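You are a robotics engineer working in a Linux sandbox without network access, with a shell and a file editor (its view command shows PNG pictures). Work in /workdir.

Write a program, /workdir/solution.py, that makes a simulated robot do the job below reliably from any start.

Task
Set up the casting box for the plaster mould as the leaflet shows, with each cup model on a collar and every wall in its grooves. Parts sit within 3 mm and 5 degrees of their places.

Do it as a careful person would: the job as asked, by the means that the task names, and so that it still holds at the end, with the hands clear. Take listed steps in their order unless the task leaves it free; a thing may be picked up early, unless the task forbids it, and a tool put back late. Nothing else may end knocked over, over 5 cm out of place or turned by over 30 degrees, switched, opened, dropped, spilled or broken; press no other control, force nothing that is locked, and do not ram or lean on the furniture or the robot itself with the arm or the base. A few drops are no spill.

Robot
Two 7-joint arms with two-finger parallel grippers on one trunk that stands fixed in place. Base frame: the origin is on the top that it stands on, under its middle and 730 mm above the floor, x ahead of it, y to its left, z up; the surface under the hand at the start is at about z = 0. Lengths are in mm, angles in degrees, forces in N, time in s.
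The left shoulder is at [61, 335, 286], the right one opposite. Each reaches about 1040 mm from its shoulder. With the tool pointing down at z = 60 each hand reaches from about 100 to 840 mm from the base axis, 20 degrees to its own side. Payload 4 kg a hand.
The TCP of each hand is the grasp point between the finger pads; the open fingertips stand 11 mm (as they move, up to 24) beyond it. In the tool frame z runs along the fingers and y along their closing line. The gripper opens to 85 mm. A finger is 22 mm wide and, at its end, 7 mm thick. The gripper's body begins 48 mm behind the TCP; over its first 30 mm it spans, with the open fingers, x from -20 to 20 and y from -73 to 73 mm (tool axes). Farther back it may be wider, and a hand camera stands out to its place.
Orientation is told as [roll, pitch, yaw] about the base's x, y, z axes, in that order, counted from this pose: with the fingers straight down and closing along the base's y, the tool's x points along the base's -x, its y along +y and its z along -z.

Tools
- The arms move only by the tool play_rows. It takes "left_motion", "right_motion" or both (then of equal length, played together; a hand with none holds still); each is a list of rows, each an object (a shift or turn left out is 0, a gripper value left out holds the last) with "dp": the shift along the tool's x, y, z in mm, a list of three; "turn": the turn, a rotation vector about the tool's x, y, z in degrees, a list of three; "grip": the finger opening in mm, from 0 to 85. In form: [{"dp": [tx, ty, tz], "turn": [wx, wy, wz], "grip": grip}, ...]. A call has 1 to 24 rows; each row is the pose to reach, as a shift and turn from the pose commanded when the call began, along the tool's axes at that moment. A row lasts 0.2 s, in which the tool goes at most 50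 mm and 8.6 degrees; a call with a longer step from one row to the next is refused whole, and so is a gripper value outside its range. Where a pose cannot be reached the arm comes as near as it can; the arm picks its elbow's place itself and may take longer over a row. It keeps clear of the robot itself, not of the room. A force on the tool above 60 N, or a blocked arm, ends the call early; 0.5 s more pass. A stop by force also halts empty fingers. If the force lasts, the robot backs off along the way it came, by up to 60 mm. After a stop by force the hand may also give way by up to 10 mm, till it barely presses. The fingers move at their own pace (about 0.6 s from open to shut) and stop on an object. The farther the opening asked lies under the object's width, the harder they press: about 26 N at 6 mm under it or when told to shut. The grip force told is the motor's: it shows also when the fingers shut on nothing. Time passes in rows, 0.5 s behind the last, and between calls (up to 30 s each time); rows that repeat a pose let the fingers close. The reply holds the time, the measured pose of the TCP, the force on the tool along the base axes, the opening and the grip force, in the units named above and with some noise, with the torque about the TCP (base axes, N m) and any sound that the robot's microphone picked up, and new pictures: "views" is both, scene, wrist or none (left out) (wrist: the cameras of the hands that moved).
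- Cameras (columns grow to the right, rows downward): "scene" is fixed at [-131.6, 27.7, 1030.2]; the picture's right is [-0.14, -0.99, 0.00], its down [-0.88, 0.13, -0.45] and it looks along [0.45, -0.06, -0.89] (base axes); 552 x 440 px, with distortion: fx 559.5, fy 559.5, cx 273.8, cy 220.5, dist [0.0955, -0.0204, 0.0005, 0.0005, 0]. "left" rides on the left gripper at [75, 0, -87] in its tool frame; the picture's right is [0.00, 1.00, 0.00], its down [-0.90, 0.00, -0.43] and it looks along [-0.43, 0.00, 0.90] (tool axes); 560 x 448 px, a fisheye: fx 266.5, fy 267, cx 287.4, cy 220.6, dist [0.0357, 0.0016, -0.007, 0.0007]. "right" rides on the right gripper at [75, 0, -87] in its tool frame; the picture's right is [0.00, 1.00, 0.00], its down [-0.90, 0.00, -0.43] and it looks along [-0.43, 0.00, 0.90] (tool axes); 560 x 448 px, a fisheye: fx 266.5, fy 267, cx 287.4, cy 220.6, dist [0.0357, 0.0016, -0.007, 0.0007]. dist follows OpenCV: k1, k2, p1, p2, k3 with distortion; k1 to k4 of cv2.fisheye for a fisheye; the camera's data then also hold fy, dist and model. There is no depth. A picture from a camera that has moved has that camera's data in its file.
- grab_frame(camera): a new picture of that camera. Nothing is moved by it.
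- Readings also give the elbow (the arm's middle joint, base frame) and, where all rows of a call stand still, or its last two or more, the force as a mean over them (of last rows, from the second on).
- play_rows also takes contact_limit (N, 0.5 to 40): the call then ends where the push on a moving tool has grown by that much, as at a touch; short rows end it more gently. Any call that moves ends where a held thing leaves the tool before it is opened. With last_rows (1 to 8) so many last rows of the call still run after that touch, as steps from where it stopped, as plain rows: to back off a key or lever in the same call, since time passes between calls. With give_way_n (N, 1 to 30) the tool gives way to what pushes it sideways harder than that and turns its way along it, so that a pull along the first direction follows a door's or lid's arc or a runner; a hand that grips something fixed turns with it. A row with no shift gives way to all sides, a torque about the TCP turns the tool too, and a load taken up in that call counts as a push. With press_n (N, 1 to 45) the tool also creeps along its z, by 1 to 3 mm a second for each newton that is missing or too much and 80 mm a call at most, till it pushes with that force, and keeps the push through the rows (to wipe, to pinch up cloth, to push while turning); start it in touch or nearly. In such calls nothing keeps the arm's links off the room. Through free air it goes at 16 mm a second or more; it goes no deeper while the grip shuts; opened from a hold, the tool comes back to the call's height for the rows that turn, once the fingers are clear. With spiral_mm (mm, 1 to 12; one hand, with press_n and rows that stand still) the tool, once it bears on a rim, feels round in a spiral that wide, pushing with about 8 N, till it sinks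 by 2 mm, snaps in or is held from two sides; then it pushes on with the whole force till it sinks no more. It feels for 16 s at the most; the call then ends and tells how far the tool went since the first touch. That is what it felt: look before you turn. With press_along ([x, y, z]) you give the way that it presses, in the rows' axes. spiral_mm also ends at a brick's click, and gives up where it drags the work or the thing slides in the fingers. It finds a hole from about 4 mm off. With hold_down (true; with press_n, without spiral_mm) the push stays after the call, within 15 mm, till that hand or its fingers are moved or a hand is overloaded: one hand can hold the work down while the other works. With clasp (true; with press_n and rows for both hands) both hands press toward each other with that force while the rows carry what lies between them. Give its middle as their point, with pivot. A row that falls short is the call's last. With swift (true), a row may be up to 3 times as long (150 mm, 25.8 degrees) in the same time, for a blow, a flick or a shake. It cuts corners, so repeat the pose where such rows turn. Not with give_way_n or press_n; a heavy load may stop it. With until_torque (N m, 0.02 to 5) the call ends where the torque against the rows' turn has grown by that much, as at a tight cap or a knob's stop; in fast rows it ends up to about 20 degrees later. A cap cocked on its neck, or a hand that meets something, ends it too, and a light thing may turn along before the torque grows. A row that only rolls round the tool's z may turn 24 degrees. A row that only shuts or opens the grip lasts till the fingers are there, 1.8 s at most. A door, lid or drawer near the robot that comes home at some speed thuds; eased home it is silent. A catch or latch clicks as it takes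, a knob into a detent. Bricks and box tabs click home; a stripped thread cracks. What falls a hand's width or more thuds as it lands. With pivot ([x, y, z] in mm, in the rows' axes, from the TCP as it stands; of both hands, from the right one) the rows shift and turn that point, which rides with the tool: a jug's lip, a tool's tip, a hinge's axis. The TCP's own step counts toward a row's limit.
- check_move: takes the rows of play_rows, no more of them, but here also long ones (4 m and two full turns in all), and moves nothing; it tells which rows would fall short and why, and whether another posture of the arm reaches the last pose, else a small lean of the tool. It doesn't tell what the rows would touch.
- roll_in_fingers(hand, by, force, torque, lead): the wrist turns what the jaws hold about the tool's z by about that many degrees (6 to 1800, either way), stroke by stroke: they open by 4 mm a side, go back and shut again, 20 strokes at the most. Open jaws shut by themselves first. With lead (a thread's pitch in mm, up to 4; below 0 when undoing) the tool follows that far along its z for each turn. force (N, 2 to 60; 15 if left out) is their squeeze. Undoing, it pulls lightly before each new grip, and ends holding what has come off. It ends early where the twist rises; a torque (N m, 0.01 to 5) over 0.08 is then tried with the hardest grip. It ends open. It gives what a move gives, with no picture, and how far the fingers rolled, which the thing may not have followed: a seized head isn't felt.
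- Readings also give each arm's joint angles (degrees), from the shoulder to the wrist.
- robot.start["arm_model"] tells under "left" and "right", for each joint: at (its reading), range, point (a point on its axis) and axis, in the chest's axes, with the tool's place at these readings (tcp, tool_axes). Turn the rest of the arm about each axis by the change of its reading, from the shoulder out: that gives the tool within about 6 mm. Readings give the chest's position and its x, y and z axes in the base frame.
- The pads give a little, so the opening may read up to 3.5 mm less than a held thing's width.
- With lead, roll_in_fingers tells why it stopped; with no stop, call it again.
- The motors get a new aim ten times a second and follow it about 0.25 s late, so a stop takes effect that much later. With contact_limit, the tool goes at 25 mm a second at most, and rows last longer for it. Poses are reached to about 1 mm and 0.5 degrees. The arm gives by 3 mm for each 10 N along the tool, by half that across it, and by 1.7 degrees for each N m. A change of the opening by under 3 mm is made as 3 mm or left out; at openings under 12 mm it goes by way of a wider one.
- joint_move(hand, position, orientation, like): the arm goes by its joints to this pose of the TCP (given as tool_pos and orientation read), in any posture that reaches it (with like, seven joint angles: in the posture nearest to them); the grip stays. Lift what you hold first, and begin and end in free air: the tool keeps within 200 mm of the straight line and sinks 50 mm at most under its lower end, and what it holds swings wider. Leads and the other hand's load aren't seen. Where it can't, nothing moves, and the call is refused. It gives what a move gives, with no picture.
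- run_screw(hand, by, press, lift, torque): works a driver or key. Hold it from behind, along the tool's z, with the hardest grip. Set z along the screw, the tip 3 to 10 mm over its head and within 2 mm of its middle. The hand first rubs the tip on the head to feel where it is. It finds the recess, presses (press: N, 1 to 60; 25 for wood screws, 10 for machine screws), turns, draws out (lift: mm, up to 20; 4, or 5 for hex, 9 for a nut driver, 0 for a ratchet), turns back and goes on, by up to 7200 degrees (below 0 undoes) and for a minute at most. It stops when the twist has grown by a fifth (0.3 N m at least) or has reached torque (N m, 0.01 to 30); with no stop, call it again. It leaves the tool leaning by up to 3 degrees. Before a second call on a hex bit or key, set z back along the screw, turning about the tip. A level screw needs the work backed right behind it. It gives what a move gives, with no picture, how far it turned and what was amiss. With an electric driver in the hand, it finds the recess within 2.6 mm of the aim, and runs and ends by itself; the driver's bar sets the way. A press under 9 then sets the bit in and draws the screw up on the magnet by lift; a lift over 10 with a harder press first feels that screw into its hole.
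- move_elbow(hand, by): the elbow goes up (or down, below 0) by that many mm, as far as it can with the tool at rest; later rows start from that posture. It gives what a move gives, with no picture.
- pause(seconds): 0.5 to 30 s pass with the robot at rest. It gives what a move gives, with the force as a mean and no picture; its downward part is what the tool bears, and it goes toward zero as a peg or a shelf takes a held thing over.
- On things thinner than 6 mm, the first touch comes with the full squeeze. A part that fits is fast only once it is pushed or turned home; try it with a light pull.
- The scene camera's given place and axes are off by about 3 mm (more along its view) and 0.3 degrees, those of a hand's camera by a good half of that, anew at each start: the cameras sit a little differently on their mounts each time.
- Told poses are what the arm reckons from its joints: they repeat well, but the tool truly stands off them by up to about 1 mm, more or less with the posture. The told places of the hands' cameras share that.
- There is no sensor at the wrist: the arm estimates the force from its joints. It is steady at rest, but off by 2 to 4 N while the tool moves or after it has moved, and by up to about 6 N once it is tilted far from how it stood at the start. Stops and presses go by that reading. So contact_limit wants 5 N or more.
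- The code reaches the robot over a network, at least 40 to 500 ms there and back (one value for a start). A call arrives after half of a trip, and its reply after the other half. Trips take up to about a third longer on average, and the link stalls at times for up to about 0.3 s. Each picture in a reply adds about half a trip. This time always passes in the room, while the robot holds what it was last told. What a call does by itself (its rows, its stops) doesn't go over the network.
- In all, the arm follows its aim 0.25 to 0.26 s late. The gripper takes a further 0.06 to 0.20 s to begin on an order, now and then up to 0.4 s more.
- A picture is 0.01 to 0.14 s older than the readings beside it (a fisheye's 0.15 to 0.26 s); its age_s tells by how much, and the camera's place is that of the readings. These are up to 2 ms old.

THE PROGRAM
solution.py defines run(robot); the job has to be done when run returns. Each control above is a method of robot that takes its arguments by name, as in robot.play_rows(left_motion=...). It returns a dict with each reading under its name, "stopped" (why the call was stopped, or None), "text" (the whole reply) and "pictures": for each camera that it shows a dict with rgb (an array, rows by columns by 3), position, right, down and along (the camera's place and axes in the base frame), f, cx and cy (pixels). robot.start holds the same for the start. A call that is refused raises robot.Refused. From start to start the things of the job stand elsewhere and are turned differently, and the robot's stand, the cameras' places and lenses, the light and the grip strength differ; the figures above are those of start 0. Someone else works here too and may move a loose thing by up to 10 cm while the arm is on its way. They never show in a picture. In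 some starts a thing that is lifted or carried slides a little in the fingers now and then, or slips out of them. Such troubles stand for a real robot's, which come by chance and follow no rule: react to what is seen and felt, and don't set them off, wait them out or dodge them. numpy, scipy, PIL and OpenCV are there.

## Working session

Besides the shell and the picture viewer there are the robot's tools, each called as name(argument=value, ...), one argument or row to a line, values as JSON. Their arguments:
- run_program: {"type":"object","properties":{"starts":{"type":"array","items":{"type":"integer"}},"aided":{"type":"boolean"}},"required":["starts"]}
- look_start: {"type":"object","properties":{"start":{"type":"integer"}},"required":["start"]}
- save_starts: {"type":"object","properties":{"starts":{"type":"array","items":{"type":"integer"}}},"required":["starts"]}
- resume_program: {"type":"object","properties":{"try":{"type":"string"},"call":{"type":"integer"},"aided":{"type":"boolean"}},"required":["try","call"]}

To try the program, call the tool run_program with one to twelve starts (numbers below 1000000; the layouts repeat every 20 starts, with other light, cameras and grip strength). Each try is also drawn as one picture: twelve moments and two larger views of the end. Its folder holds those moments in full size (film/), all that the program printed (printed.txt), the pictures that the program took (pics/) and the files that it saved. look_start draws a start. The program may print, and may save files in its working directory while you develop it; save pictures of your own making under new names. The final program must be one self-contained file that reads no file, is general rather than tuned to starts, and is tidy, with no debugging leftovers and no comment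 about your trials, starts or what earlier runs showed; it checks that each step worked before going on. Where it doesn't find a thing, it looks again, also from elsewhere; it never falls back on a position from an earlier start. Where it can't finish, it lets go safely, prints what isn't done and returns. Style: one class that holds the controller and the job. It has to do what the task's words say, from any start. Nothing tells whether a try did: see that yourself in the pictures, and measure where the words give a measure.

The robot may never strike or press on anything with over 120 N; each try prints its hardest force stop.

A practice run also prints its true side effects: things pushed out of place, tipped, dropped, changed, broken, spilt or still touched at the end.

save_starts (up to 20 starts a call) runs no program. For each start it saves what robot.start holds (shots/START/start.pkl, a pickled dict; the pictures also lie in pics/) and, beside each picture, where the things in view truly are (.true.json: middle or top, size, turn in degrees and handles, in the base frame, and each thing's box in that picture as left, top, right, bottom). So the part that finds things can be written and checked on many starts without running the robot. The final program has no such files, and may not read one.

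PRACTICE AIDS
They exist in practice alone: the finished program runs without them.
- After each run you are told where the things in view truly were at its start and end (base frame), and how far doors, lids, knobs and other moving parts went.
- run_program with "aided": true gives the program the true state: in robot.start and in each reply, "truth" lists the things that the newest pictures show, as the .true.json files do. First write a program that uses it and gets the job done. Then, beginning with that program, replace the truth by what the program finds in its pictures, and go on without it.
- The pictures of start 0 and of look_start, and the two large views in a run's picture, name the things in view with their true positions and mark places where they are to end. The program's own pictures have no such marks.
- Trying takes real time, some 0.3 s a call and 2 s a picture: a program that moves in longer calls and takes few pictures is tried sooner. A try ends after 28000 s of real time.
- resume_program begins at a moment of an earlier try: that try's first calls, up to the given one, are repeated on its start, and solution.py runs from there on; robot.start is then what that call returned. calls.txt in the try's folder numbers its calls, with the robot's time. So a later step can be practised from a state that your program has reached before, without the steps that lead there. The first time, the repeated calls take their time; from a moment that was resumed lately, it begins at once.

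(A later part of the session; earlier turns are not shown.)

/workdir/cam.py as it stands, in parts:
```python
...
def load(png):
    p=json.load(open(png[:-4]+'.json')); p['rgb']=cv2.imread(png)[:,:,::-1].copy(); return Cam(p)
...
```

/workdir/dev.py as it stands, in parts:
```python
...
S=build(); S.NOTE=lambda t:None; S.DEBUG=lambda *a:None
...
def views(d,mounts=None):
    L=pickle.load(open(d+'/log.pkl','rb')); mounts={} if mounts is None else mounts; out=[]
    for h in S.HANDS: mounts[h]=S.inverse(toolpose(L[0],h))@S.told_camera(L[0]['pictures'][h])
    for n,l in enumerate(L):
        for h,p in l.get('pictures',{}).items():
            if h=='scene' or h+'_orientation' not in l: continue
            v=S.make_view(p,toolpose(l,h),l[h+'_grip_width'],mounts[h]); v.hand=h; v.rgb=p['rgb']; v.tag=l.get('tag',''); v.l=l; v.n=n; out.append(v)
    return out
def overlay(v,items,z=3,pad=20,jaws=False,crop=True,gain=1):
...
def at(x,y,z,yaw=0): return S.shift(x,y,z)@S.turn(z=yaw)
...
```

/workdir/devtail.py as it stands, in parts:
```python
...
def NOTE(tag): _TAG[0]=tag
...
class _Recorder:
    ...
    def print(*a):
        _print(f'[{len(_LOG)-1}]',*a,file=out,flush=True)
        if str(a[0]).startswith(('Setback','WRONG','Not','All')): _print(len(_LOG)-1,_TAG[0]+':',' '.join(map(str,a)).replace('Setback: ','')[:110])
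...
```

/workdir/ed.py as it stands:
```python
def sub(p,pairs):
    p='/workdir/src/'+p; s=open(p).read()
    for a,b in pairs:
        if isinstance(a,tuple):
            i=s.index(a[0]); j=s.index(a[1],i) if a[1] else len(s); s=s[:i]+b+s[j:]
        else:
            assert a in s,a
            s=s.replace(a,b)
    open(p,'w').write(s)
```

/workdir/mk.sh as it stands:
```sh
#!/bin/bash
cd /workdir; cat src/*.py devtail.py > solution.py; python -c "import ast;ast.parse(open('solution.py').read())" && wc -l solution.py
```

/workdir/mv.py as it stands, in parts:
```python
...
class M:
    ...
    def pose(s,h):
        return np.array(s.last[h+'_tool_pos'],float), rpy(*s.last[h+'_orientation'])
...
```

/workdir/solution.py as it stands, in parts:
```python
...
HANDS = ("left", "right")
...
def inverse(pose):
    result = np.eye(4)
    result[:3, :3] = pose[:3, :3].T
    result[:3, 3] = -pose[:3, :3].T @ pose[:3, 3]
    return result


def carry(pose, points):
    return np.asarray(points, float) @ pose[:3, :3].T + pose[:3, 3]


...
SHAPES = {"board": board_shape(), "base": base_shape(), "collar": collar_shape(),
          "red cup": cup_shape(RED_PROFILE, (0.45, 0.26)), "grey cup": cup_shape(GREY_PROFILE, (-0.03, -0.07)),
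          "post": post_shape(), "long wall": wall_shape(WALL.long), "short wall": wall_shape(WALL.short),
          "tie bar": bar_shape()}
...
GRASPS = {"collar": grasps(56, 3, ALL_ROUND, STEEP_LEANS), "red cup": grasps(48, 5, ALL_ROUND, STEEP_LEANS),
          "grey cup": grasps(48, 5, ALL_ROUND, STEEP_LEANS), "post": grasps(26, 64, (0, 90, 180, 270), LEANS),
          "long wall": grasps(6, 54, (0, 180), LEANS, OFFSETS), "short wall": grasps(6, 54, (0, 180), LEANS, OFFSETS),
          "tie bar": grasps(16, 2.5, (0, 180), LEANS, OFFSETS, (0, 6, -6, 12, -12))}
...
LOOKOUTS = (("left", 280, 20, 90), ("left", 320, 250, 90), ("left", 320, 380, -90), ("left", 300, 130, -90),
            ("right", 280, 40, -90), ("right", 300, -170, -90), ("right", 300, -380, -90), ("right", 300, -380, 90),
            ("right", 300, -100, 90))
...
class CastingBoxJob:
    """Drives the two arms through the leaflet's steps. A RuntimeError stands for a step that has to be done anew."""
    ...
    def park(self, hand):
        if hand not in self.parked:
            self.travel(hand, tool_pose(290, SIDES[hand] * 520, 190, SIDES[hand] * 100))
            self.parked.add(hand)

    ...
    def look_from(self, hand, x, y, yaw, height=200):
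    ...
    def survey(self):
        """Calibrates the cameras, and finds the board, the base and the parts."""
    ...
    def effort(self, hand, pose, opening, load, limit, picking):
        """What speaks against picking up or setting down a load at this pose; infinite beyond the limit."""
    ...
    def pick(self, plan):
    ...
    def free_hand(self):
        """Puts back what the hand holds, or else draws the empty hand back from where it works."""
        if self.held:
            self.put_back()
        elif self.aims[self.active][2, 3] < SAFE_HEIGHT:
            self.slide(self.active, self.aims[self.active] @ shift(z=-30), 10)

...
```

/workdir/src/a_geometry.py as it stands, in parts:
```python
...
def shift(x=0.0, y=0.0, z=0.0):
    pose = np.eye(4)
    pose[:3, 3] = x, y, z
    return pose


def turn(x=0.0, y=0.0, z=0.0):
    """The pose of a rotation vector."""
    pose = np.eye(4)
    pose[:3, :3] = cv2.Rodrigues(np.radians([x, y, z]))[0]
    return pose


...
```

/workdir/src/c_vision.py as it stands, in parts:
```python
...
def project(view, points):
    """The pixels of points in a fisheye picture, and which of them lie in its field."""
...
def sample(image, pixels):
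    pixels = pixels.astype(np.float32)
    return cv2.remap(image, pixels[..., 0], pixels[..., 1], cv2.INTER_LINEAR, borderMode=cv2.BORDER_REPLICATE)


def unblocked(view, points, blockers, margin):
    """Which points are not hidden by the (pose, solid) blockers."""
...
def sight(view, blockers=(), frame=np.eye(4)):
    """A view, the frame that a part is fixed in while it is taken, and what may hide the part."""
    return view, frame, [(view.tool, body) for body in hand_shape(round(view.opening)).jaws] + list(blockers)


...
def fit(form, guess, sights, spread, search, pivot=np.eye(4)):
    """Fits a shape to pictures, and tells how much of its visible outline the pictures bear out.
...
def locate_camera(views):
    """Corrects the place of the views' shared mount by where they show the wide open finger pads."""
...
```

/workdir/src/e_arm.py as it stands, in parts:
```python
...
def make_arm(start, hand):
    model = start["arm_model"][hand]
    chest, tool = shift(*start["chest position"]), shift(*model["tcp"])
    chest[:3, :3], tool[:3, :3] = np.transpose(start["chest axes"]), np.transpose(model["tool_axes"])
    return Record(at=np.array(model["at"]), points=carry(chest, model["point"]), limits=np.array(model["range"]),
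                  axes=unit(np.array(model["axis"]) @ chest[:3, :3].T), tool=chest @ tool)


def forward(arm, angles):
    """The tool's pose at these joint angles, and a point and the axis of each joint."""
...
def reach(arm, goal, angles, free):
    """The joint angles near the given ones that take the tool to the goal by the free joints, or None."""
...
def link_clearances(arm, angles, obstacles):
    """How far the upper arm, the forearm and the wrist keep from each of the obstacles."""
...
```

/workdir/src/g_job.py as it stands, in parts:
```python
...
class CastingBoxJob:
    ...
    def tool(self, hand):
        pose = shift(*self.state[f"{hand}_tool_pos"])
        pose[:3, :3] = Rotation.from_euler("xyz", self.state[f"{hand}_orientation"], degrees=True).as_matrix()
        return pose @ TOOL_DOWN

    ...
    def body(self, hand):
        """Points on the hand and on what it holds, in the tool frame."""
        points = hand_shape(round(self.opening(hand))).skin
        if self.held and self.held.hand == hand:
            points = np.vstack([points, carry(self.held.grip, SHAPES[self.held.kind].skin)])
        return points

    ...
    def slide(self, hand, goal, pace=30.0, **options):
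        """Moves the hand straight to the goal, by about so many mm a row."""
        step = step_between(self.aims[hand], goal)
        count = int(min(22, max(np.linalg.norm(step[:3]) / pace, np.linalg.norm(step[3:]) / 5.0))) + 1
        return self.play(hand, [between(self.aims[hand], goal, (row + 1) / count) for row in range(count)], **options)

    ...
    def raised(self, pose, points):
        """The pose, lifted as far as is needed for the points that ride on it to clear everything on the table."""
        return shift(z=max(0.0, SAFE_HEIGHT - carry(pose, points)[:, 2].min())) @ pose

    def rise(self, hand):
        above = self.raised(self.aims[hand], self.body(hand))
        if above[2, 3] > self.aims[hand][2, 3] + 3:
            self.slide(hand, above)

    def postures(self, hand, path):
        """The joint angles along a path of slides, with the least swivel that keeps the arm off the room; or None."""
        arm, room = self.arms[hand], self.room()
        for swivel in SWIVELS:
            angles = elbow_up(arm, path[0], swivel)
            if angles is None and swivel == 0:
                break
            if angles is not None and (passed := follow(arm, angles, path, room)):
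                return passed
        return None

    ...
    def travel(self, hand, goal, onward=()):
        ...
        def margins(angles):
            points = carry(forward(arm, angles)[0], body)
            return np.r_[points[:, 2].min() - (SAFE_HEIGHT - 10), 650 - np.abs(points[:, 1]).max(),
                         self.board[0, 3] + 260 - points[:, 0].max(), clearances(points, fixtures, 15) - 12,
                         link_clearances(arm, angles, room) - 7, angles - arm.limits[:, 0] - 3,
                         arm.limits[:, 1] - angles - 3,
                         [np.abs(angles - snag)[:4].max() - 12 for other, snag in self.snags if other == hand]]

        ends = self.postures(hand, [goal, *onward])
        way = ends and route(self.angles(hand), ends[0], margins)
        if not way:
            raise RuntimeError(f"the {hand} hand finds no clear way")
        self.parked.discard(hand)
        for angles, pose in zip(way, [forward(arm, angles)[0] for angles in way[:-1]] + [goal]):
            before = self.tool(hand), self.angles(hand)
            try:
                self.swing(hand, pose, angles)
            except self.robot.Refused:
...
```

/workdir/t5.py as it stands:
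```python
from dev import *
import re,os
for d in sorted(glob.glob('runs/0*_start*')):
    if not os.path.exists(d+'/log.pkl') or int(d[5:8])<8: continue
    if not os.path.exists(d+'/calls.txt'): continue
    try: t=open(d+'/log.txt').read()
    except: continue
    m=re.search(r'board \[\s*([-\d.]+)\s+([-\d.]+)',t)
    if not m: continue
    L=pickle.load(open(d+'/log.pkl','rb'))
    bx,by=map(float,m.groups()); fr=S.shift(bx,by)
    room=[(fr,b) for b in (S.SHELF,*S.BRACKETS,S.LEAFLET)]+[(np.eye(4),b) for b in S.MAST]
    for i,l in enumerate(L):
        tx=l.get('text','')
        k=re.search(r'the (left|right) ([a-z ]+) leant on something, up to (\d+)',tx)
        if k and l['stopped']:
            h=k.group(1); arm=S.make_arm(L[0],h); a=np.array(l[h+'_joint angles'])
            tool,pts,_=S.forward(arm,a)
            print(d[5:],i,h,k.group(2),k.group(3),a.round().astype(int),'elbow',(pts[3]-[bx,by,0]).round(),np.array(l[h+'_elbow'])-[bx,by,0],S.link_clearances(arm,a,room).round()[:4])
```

View /workdir/view/a.png

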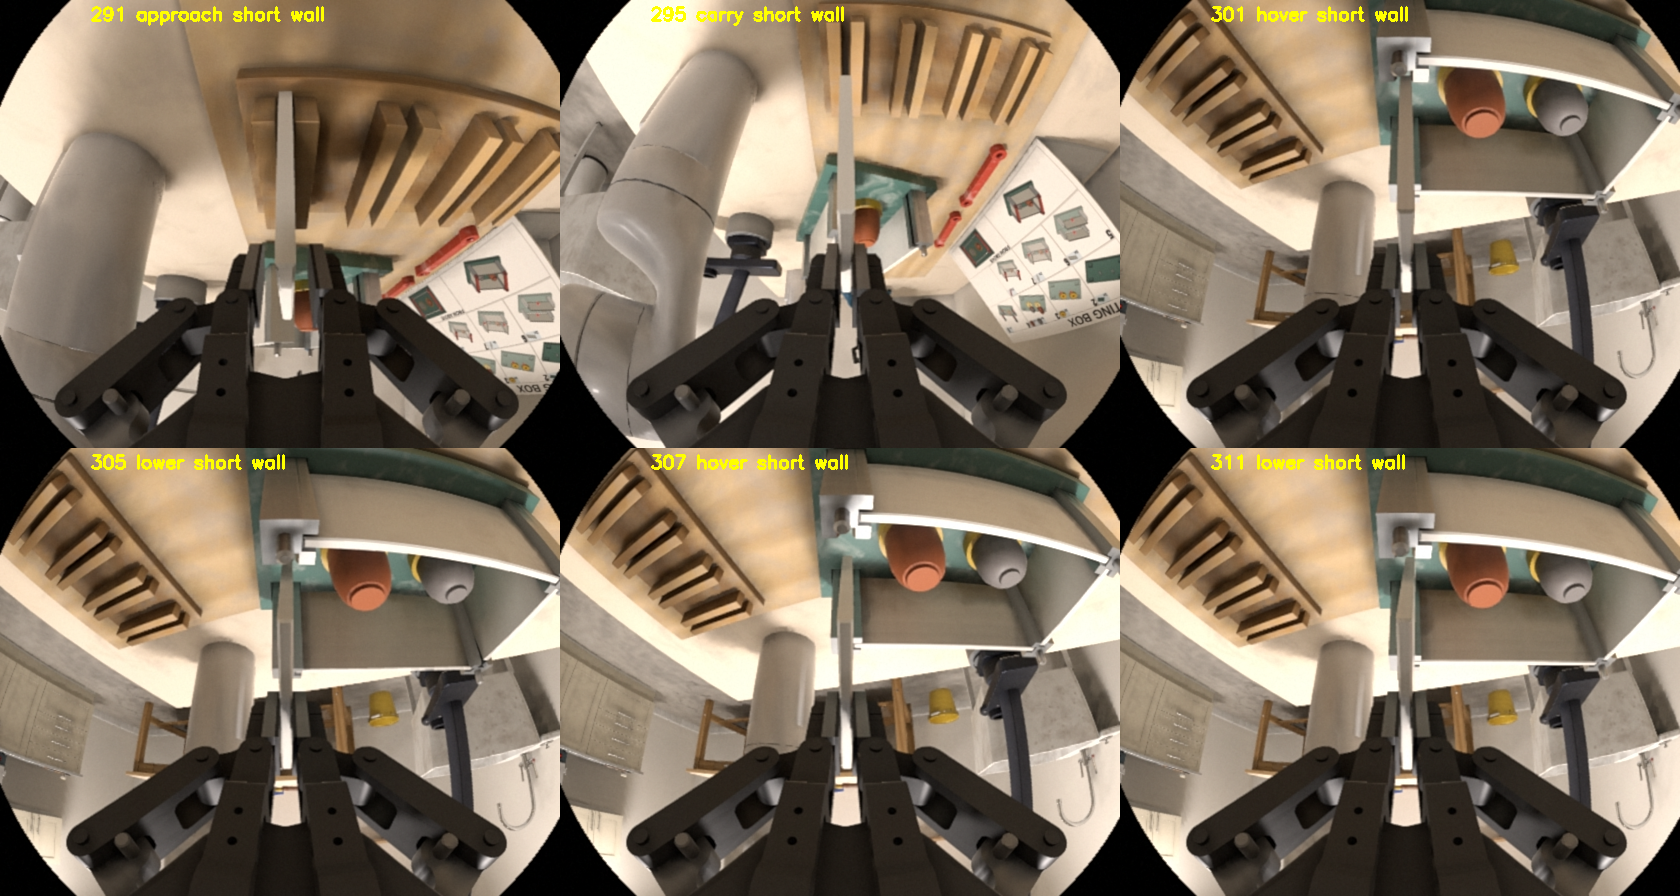

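```bash
cd /workdir && python t5.py | tail -4; python - <<'E'
from dev import *
L=pickle.load(open('/workdir/runs/024_start53/log.pkl','rb'))
arm=S.make_arm(L[0],'right'); fr=S.shift(360,65); room=[(fr,b) for b in (S.SHELF,*S.BRACKETS,S.LEAFLET)]
for i in (169,170,171,172,174,176,178): print(i,S.link_clearances(arm,np.array(L[i]['right_joint angles']),room), S.forward(arm,np.array(L[i]['right_joint angles']))[1][4:].round().tolist())
f=cv2.imread('/workdir/runs/024_start53/film.png'); g=cv2.imread('/workdir/runs/024_start59/film.png')
cv2.imwrite('/workdir/view/a.png',np.vstack([f[600:],g[600:]]))
E
```

```text
024_start53 173 right forearm 67 [26 18 -3 96 15 74 63] elbow [-182. -344.  686.] [-182.06 -343.1   686.1 ] [-1. 30. 30. 30.]
024_start53 175 right forearm 67 [26 18 -3 96 15 76 63] elbow [-182. -344.  686.] [-180.96 -344.3   686.1 ] [-1. 30. 30. 30.]
024_start53 177 right forearm 77 [26 18 -4 96 15 78 64] elbow [-181. -344.  686.] [-181.06 -344.2   686.1 ] [-1. 30. 30. 30.]
024_start53 179 right forearm 34 [ 26  29  -3 108  18  55  57] elbow [-115. -310.  654.] [-114.26 -310.3   654.1 ] [30. 30. 30. 30.]
169 [11.49 30.   30.   30.  ] [[344.0, -178.0, 589.0], [426.0, -132.0, 541.0], [431.0, -174.0, 380.0]]
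170 [12.06 30.   30.   30.  ] [[344.0, -178.0, 589.0], [426.0, -131.0, 541.0], [431.0, -174.0, 379.0]]
171 [-1.2 30.  30.  30. ] [[342.0, -180.0, 602.0], [426.0, -132.0, 559.0], [430.0, -175.0, 397.0]]
172 [-1.08 30.   30.   30.  ] [[341.0, -178.0, 602.0], [425.0, -130.0, 559.0], [427.0, -174.0, 398.0]]
174 [-1.14 30.   30.   30.  ] [[341.0, -179.0, 602.0], [425.0, -131.0, 559.0], [423.0, -177.0, 398.0]]
176 [-1.04 30.   30.   30.  ] [[341.0, -178.0, 602.0], [425.0, -130.0, 559.0], [418.0, -178.0, 399.0]]
178 [-1.35 30.   30.   30.  ] [[341.0, -178.0, 603.0], [425.0, -130.0, 560.0], [414.0, -179.0, 400.0]]
```

View /workdir/view/a.png

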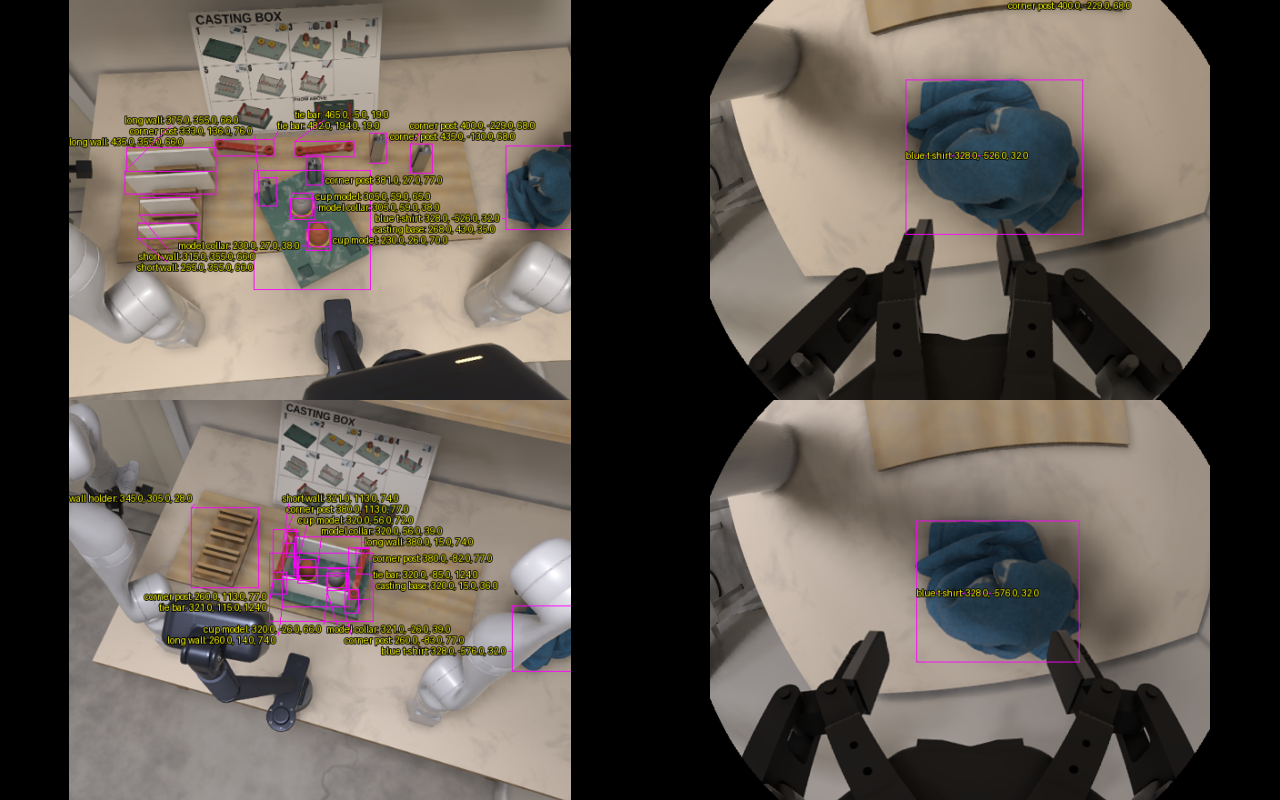

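```bash
cd /workdir && python - <<'E'
from ed import sub
sub('g_job.py',[
(("    def rise(self, hand):","    def postures"),
'''    def rise(self, hand):
        """Lifts the hand above everything on the table, or as far as the arm keeps clear of the room."""
        arm, start, room = self.arms[hand], self.aims[hand], self.room()
        least = link_clearances(arm, self.angles(hand), room).min(initial=6)
        for climb in np.arange((self.raised(start, self.body(hand)) - start)[2, 3], 3, -4):
            angles = reach(arm, shift(z=climb) @ start, self.angles(hand), list(range(7)))
            if angles is None or link_clearances(arm, angles, room).min() >= least:
                self.slide(hand, shift(z=climb) @ start)
                break

'''),
('''        ends = self.postures(hand, [goal, *onward])
        way = ends''','''        goals = [shift(z=-sag) @ goal for sag in (0, 8, 16, 24)]
        goal = next((goal for goal in goals if self.postures(hand, [goal, *onward])), goal)
        ends = self.postures(hand, [goal, *onward])
        way = ends'''),
])
E
grep -n "self.travel(" src/g_job.py
```

```text
195:            self.travel(hand, tool_pose(290, SIDES[hand] * 520, 190, SIDES[hand] * 100))
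209:        self.travel(hand, next((pose for pose in poses if self.postures(hand, [pose])), poses[0]))
387:        self.travel(hand, above, onward)
470:        self.travel(hand, self.raised(hover(), self.body(hand)), onward)
517:            self.travel(held.hand, self.raised(goal, self.body(held.hand)), [goal])
```

```bash
cd /workdir && cat > probe_drop.py <<'E'


def run(robot):
    job = CastingBoxJob(robot)
    job.survey()
    job.rise_ = job.rise
    todo = [p for k in ("post", "red cup", "grey cup", "short wall", "long wall", "tie bar") for p in job.parts if p.kind == k]
    heights = dict(post=[40, 65, 90, 120])
    for part in todo:
        h = heights.setdefault(part.kind, [60, 100]).pop() if "cup" not in part.kind else 80
        hand = HANDS[int(part.pose[1, 3] < 0)]
        w = GRASPS[part.kind].width
        way = next((way for way in GRASPS[part.kind].ways if job.effort(hand, part.pose @ way.tool, w + 16, carry(way.grip, SHAPES[part.kind].skin), 60, True) < 60), None)
        if way is None:
            continue
        try:
            job.pick(Record(hand=hand, part=part, way=way))
            job.slide(hand, shift(z=h) @ part.pose @ inverse(job.held.grip))
            job.held = None
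            job.slide(hand, job.aims[hand], grip=w + 6)
            job.slide(hand, job.aims[hand], grip=w + 16, look=True)
            print("All dropped", part.kind, part.pose[:3, 3].round(), h)
        except RuntimeError as e:
            print("Setback", e)
            job.free_hand()
    NOTE("after")
    for lookout in LOOKOUTS:
        job.look_from(*lookout)
    for hand in HANDS:
        job.park(hand)
E
cat src/*.py probe_drop.py devtail.py > solution.py
```

```text
(no output)
```

run_program(
  starts=[7,10],
)

```text
start 7: the program ran to its end; ended at 417 s after 171 calls; force stops 0; side effects: none; picture: runs/025_start7/film.png
truly, at the start (base frame, mm): casting base middle [258.0, -50.0, 35.0], turned -1.0 degrees; model collar middle [260.0, -230.0, 19.0], turned -90.0 degrees; cup model middle [258.0, -431.0, 38.0], turned -170.0 degrees; model collar middle [222.0, -327.0, 19.0], turned -16.0 degrees; cup model middle [435.0, -389.0, 32.0], turned 105.0 degrees; corner post middle [350.0, -230.0, 68.0], turned -98.0 degrees; corner post middle [350.0, -315.0, 68.0], turned -93.0 degrees; corner post middle [435.0, -230.0, 68.0], turned 2.0 degrees; corner post middle [435.0, -315.0, 68.0], turned 7.0 degrees; long wall middle [435.0, 255.0, 66.0], turned -90.0 degrees; long wall middle [375.0, 255.0, 66.0], turned -90.0 degrees; short wall middle [315.0, 255.0, 66.0], turned -90.0 degrees; short wall middle [255.0, 255.0, 66.0], turned -90.0 degrees; tie bar middle [393.0, 124.0, 19.0], turned -173.0 degrees; tie bar middle [488.0, -257.0, 19.0], turned 80.0 degrees; mould board middle [360.0, -35.0, 6.0], turned -90.0 degrees
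truly, at the end (base frame, mm): casting base middle [258.0, -50.0, 35.0], turned -1.0 degrees; model collar middle [260.0, -230.0, 19.0], turned -90.0 degrees; cup model middle [258.0, -432.0, 38.0], turned -174.0 degrees; model collar middle [222.0, -327.0, 19.0], turned -15.0 degrees; cup model middle [435.0, -389.0, 32.0], turned 105.0 degrees; corner post middle [350.0, -230.0, 68.0], turned -98.0 degrees; corner post middle [350.0, -315.0, 68.0], turned -93.0 degrees; corner post middle [435.0, -230.0, 68.0], turned 2.0 degrees; corner post middle [435.0, -315.0, 68.0], turned 10.0 degrees; long wall middle [435.0, 255.0, 66.0], turned -90.0 degrees; long wall middle [375.0, 256.0, 66.0], turned -90.0 degrees; short wall middle [315.0, 255.0, 66.0], turned -90.0 degrees; short wall middle [255.0, 252.0, 66.0], turned -90.0 degrees; tie bar middle [393.0, 124.0, 19.0], turned -173.0 degrees; tie bar middle [488.0, -257.0, 19.0], turned 81.0 degrees; blue t-shirt middle [328.0, -626.0, 32.0], its own corners (two of the hem, then the upper outer ends) [[249.0, -630.0, 1.0], [321.0, -622.0, 1.0], [377.0, -724.0, 1.0], [273.0, -549.0, 1.0]], the middle of its top edge [412.0, -648.0, 5.0], 20% lying open
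27 approach post: Setback a collar is not where it was
39 grip post: All dropped post [ 350. -230.   11.] 90
51 grip post: All dropped post [ 435. -315.   11.] 65
64 grip post: All dropped post [ 435. -230.   11.] 40
77 grip red cup: All dropped red cup [ 258. -431.   12.] 80
84 approach grey cup: Setback the fingers met something at the grey cup
100 grip short wall: All dropped short wall [254. 255.  24.] 100
112 grip short wall: All dropped short wall [315. 255.  24.] 60
125 grip long wall: All dropped long wall [375. 255.  24.] 100
137 grip long wall: All dropped long wall [435. 255.  24.] 60
144 approach tie bar: Setback the fingers met something at the tie bar
real 241 cpu 55 calls 172 pics 62

start 10: the program ran to its end; ended at 517 s after 206 calls; force stops 0; side effects: none; picture: runs/025_start10/film.png
truly, at the start (base frame, mm): casting base middle [255.0, 20.0, 35.0], turned 28.0 degrees; model collar middle [441.0, -356.0, 19.0], turned 7.0 degrees; cup model middle [170.0, -360.0, 26.0], turned 123.0 degrees; model collar middle [226.0, -251.0, 19.0], turned -32.0 degrees; cup model middle [332.0, -374.0, 32.0], turned -4.0 degrees; corner post middle [350.0, -180.0, 68.0], turned -98.0 degrees; corner post middle [350.0, -265.0, 68.0], turned -93.0 degrees; corner post middle [435.0, -180.0, 68.0], turned 2.0 degrees; corner post middle [435.0, -265.0, 68.0], turned 7.0 degrees; long wall middle [435.0, 305.0, 66.0], turned -90.0 degrees; long wall middle [375.0, 305.0, 66.0], turned -90.0 degrees; short wall middle [315.0, 305.0, 66.0], turned -90.0 degrees; short wall middle [255.0, 305.0, 66.0], turned -90.0 degrees; tie bar middle [465.0, 125.0, 19.0], turned -92.0 degrees; tie bar middle [465.0, -55.0, 19.0], turned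 -88.0 degrees; wall holder middle [345.0, 305.0, 28.0], turned -90.0 degrees
truly, at the end (base frame, mm): casting base middle [255.0, 20.0, 35.0], turned 28.0 degrees; model collar middle [441.0, -356.0, 19.0], turned 7.0 degrees; cup model middle [117.0, -231.0, 23.0], turned -141.0 degrees; model collar middle [226.0, -251.0, 19.0], turned -32.0 degrees; cup model middle [333.0, -375.0, 32.0], turned -7.0 degrees; corner post middle [350.0, -180.0, 68.0], turned -98.0 degrees; corner post middle [349.0, -266.0, 68.0], turned -96.0 degrees; corner post middle [435.0, -180.0, 68.0], turned 2.0 degrees; corner post middle [436.0, -265.0, 68.0], turned 5.0 degrees; long wall middle [435.0, 303.0, 66.0], turned -90.0 degrees; long wall middle [375.0, 305.0, 66.0], turned -90.0 degrees; short wall middle [318.0, 305.0, 66.0], turned -90.0 degrees; short wall middle [285.0, 305.0, 69.0], turned -90.0 degrees; tie bar middle [465.0, 125.0, 19.0], turned -94.0 degrees; tie bar middle [465.0, -56.0, 19.0], turned -88.0 degrees; blue t-shirt middle [328.0, -576.0, 32.0], its own corners (two of the hem, then the upper outer ends) [[249.0, -580.0, 1.0], [321.0, -572.0, 1.0], [377.0, -674.0, 1.0], [273.0, -499.0, 1.0]], the middle of its top edge [412.0, -598.0, 5.0], 20% lying open
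38 grip post: All dropped post [ 435. -265.   11.] 120
50 grip post: All dropped post [ 350. -265.   11.] 90
63 grip post: All dropped post [ 435. -180.   11.] 65
77 grip post: All dropped post [ 350. -180.   11.] 40
91 grip red cup: All dropped red cup [ 170. -360.   -0.] 80
105 grip grey cup: All dropped grey cup [ 332. -374.   12.] 80
120 grip short wall: All dropped short wall [254. 305.  24.] 100
124 approach short wall: Setback the short wall has moved
137 grip long wall: All dropped long wall [374. 305.  24.] 100
149 grip long wall: All dropped long wall [434. 305.  23.] 60
162 grip tie bar: All dropped tie bar [466. 125.  11.] 100
177 grip tie bar: All dropped tie bar [465. -55.  11.] 60
real 281 cpu 57 calls 207 pics 69
```

```bash
cd /workdir && ./mk.sh && python - <<'E'
from dev import *
V=[v for v in views('runs/025_start10') if v.tag=='after']
print([(v.n,v.hand,v.tool[:2,3].round().tolist()) for v in V])
ims=[V[i].rgb for i in (1,2,5,6,7,8)]
cv2.imwrite('view/a.png',np.vstack([np.hstack(ims[:3]),np.hstack(ims[3:])])[...,::-1])
E
grep -h -E "other |gone " runs/02[2-5]*/log.txt | cut -c1-100
```

```text
1586 solution.py
[(184, 'left', [280.0, 20.0]), (186, 'left', [321.0, 250.0]), (188, 'left', [320.0, 380.0]), (190, 'left', [300.0, 130.0]), (196, 'right', [280.0, 40.0]), (198, 'right', [300.0, -170.0]), (200, 'right', [300.0, -380.0]), (202, 'right', [300.0, -380.0]), (204, 'right', [300.0, -100.0])]
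[202] other post [ 348.96 -177.81   37.19] 0.4 172
[206] gone post [ 348.96 -177.81   37.19] 0.36 358
[60] gone collar [ 209.61 -219.72   11.53] 0.0 272
[359] gone short wall [205.59 356.99  54.45] 0.28 217
[52] other post [ 349.97 -314.94   10.81] 0.0 177
[330] gone tie bar [375.32 155.14  11.03] 0.0 443
[330] gone tie bar [ 464.93 -155.33   11.29] 0.0 441
[27] other collar [ 260.21 -230.     11.3 ] 0.0 136
```

View /workdir/view/a.png

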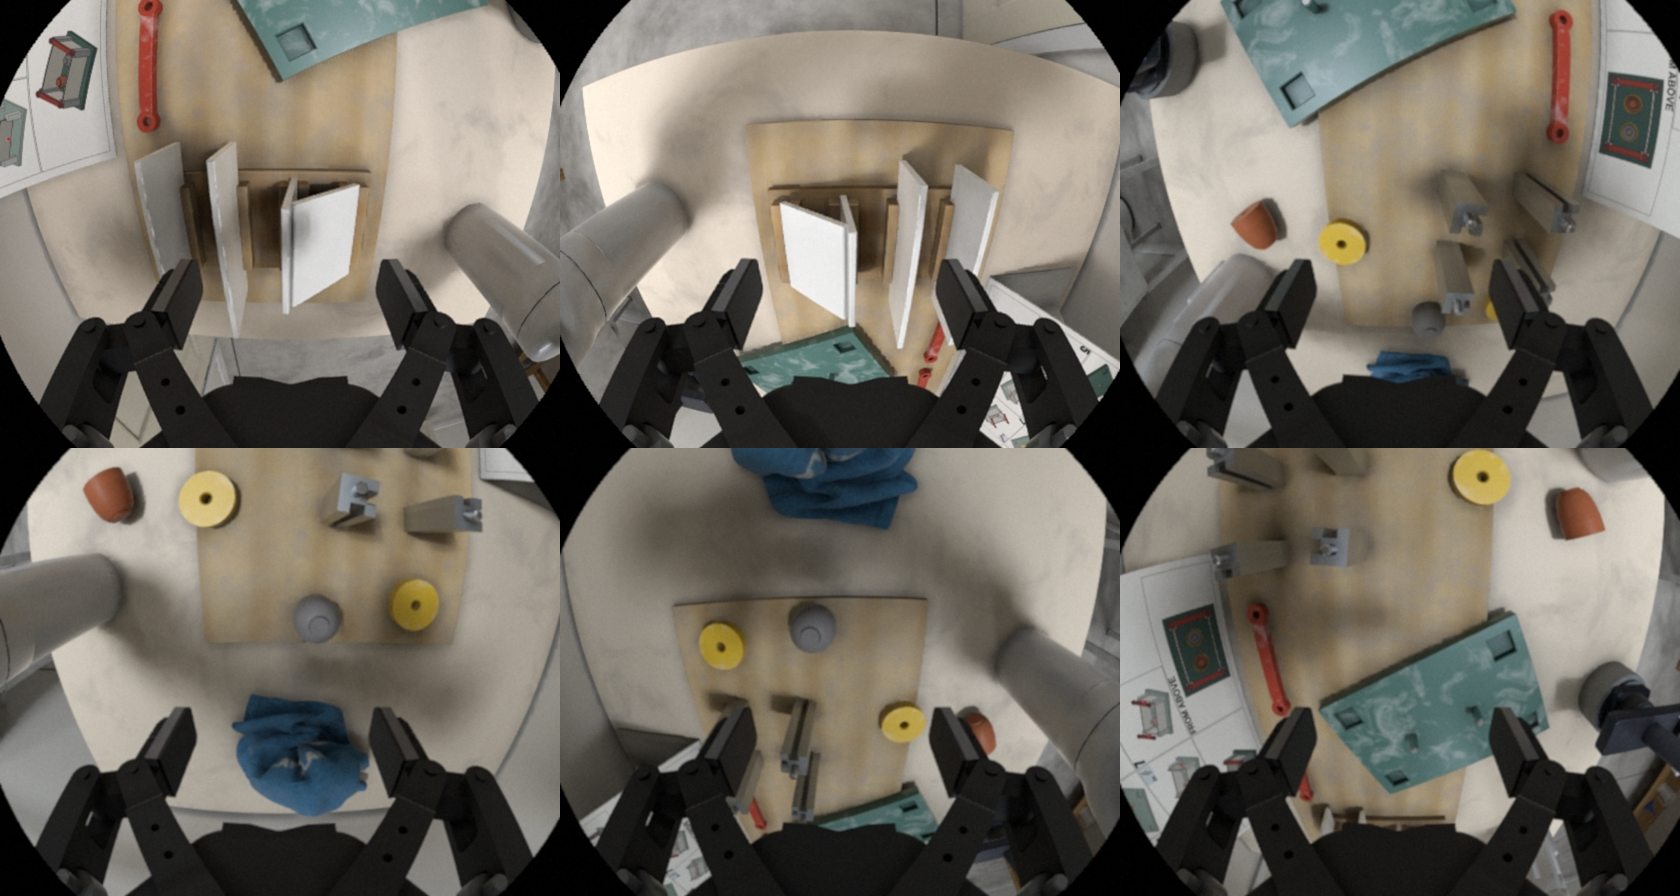

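```bash
cd /workdir && cat > t15.py <<'E'
from dev import *
ims=[]
for d,n,kind,P in (('025_start7',27,'collar',at(260.2,-230,11.3)),('023_start41',52,'post',at(349.97,-314.94,10.8,-93))):
    V=views('runs/'+d)
    for h in S.HANDS: S.locate_camera([v for v in V if v.hand==h and v.tag=='survey' and v.n>2])
    v=[v for v in V if v.n==n][0]
    s=[S.sight(v)]
    f=max((S.fit(S.SHAPES[kind],P@S.turn(z=y),s,(4,4,.3,.1,.1,3),(3,3,0,0,0,0)) for y in (0,90,180,270)),key=lambda f:f.support)
    form=S.SHAPES[kind]; m=form.solids[0].middle
    pts=S.carry(f.pose,m+0.65*(form.skin-m)); px,seen=S.project(v,pts); seen[seen]=S.unblocked(v,pts[seen],s[0][2],1.5)
    print(f.support,f.count,np.median(S.sample(v.tints,px[None])[0,seen],axis=0),form.tint,form.leeway*1.25,seen.sum(), v.rgb[410:,230:330].mean((0,1)))
    ims.append(cv2.resize(overlay(v,[(kind,f.pose,[])],z=2,crop=False),None,fx=.6,fy=.6,interpolation=cv2.INTER_AREA))
cv2.imwrite('view/a.png',np.hstack(ims)[...,::-1])
E
python t15.py
```

```text
0.8009845603733189 136 [0.04 0.3 ] [0.11 0.75] 0.45200593658247235 386 [29.76 25.99 21.66]
0.7432816327086281 176 [0.09 0.32] [-0.02 -0.02] 0.26957106781186546 628 [37.32 37.66 36.28]
```

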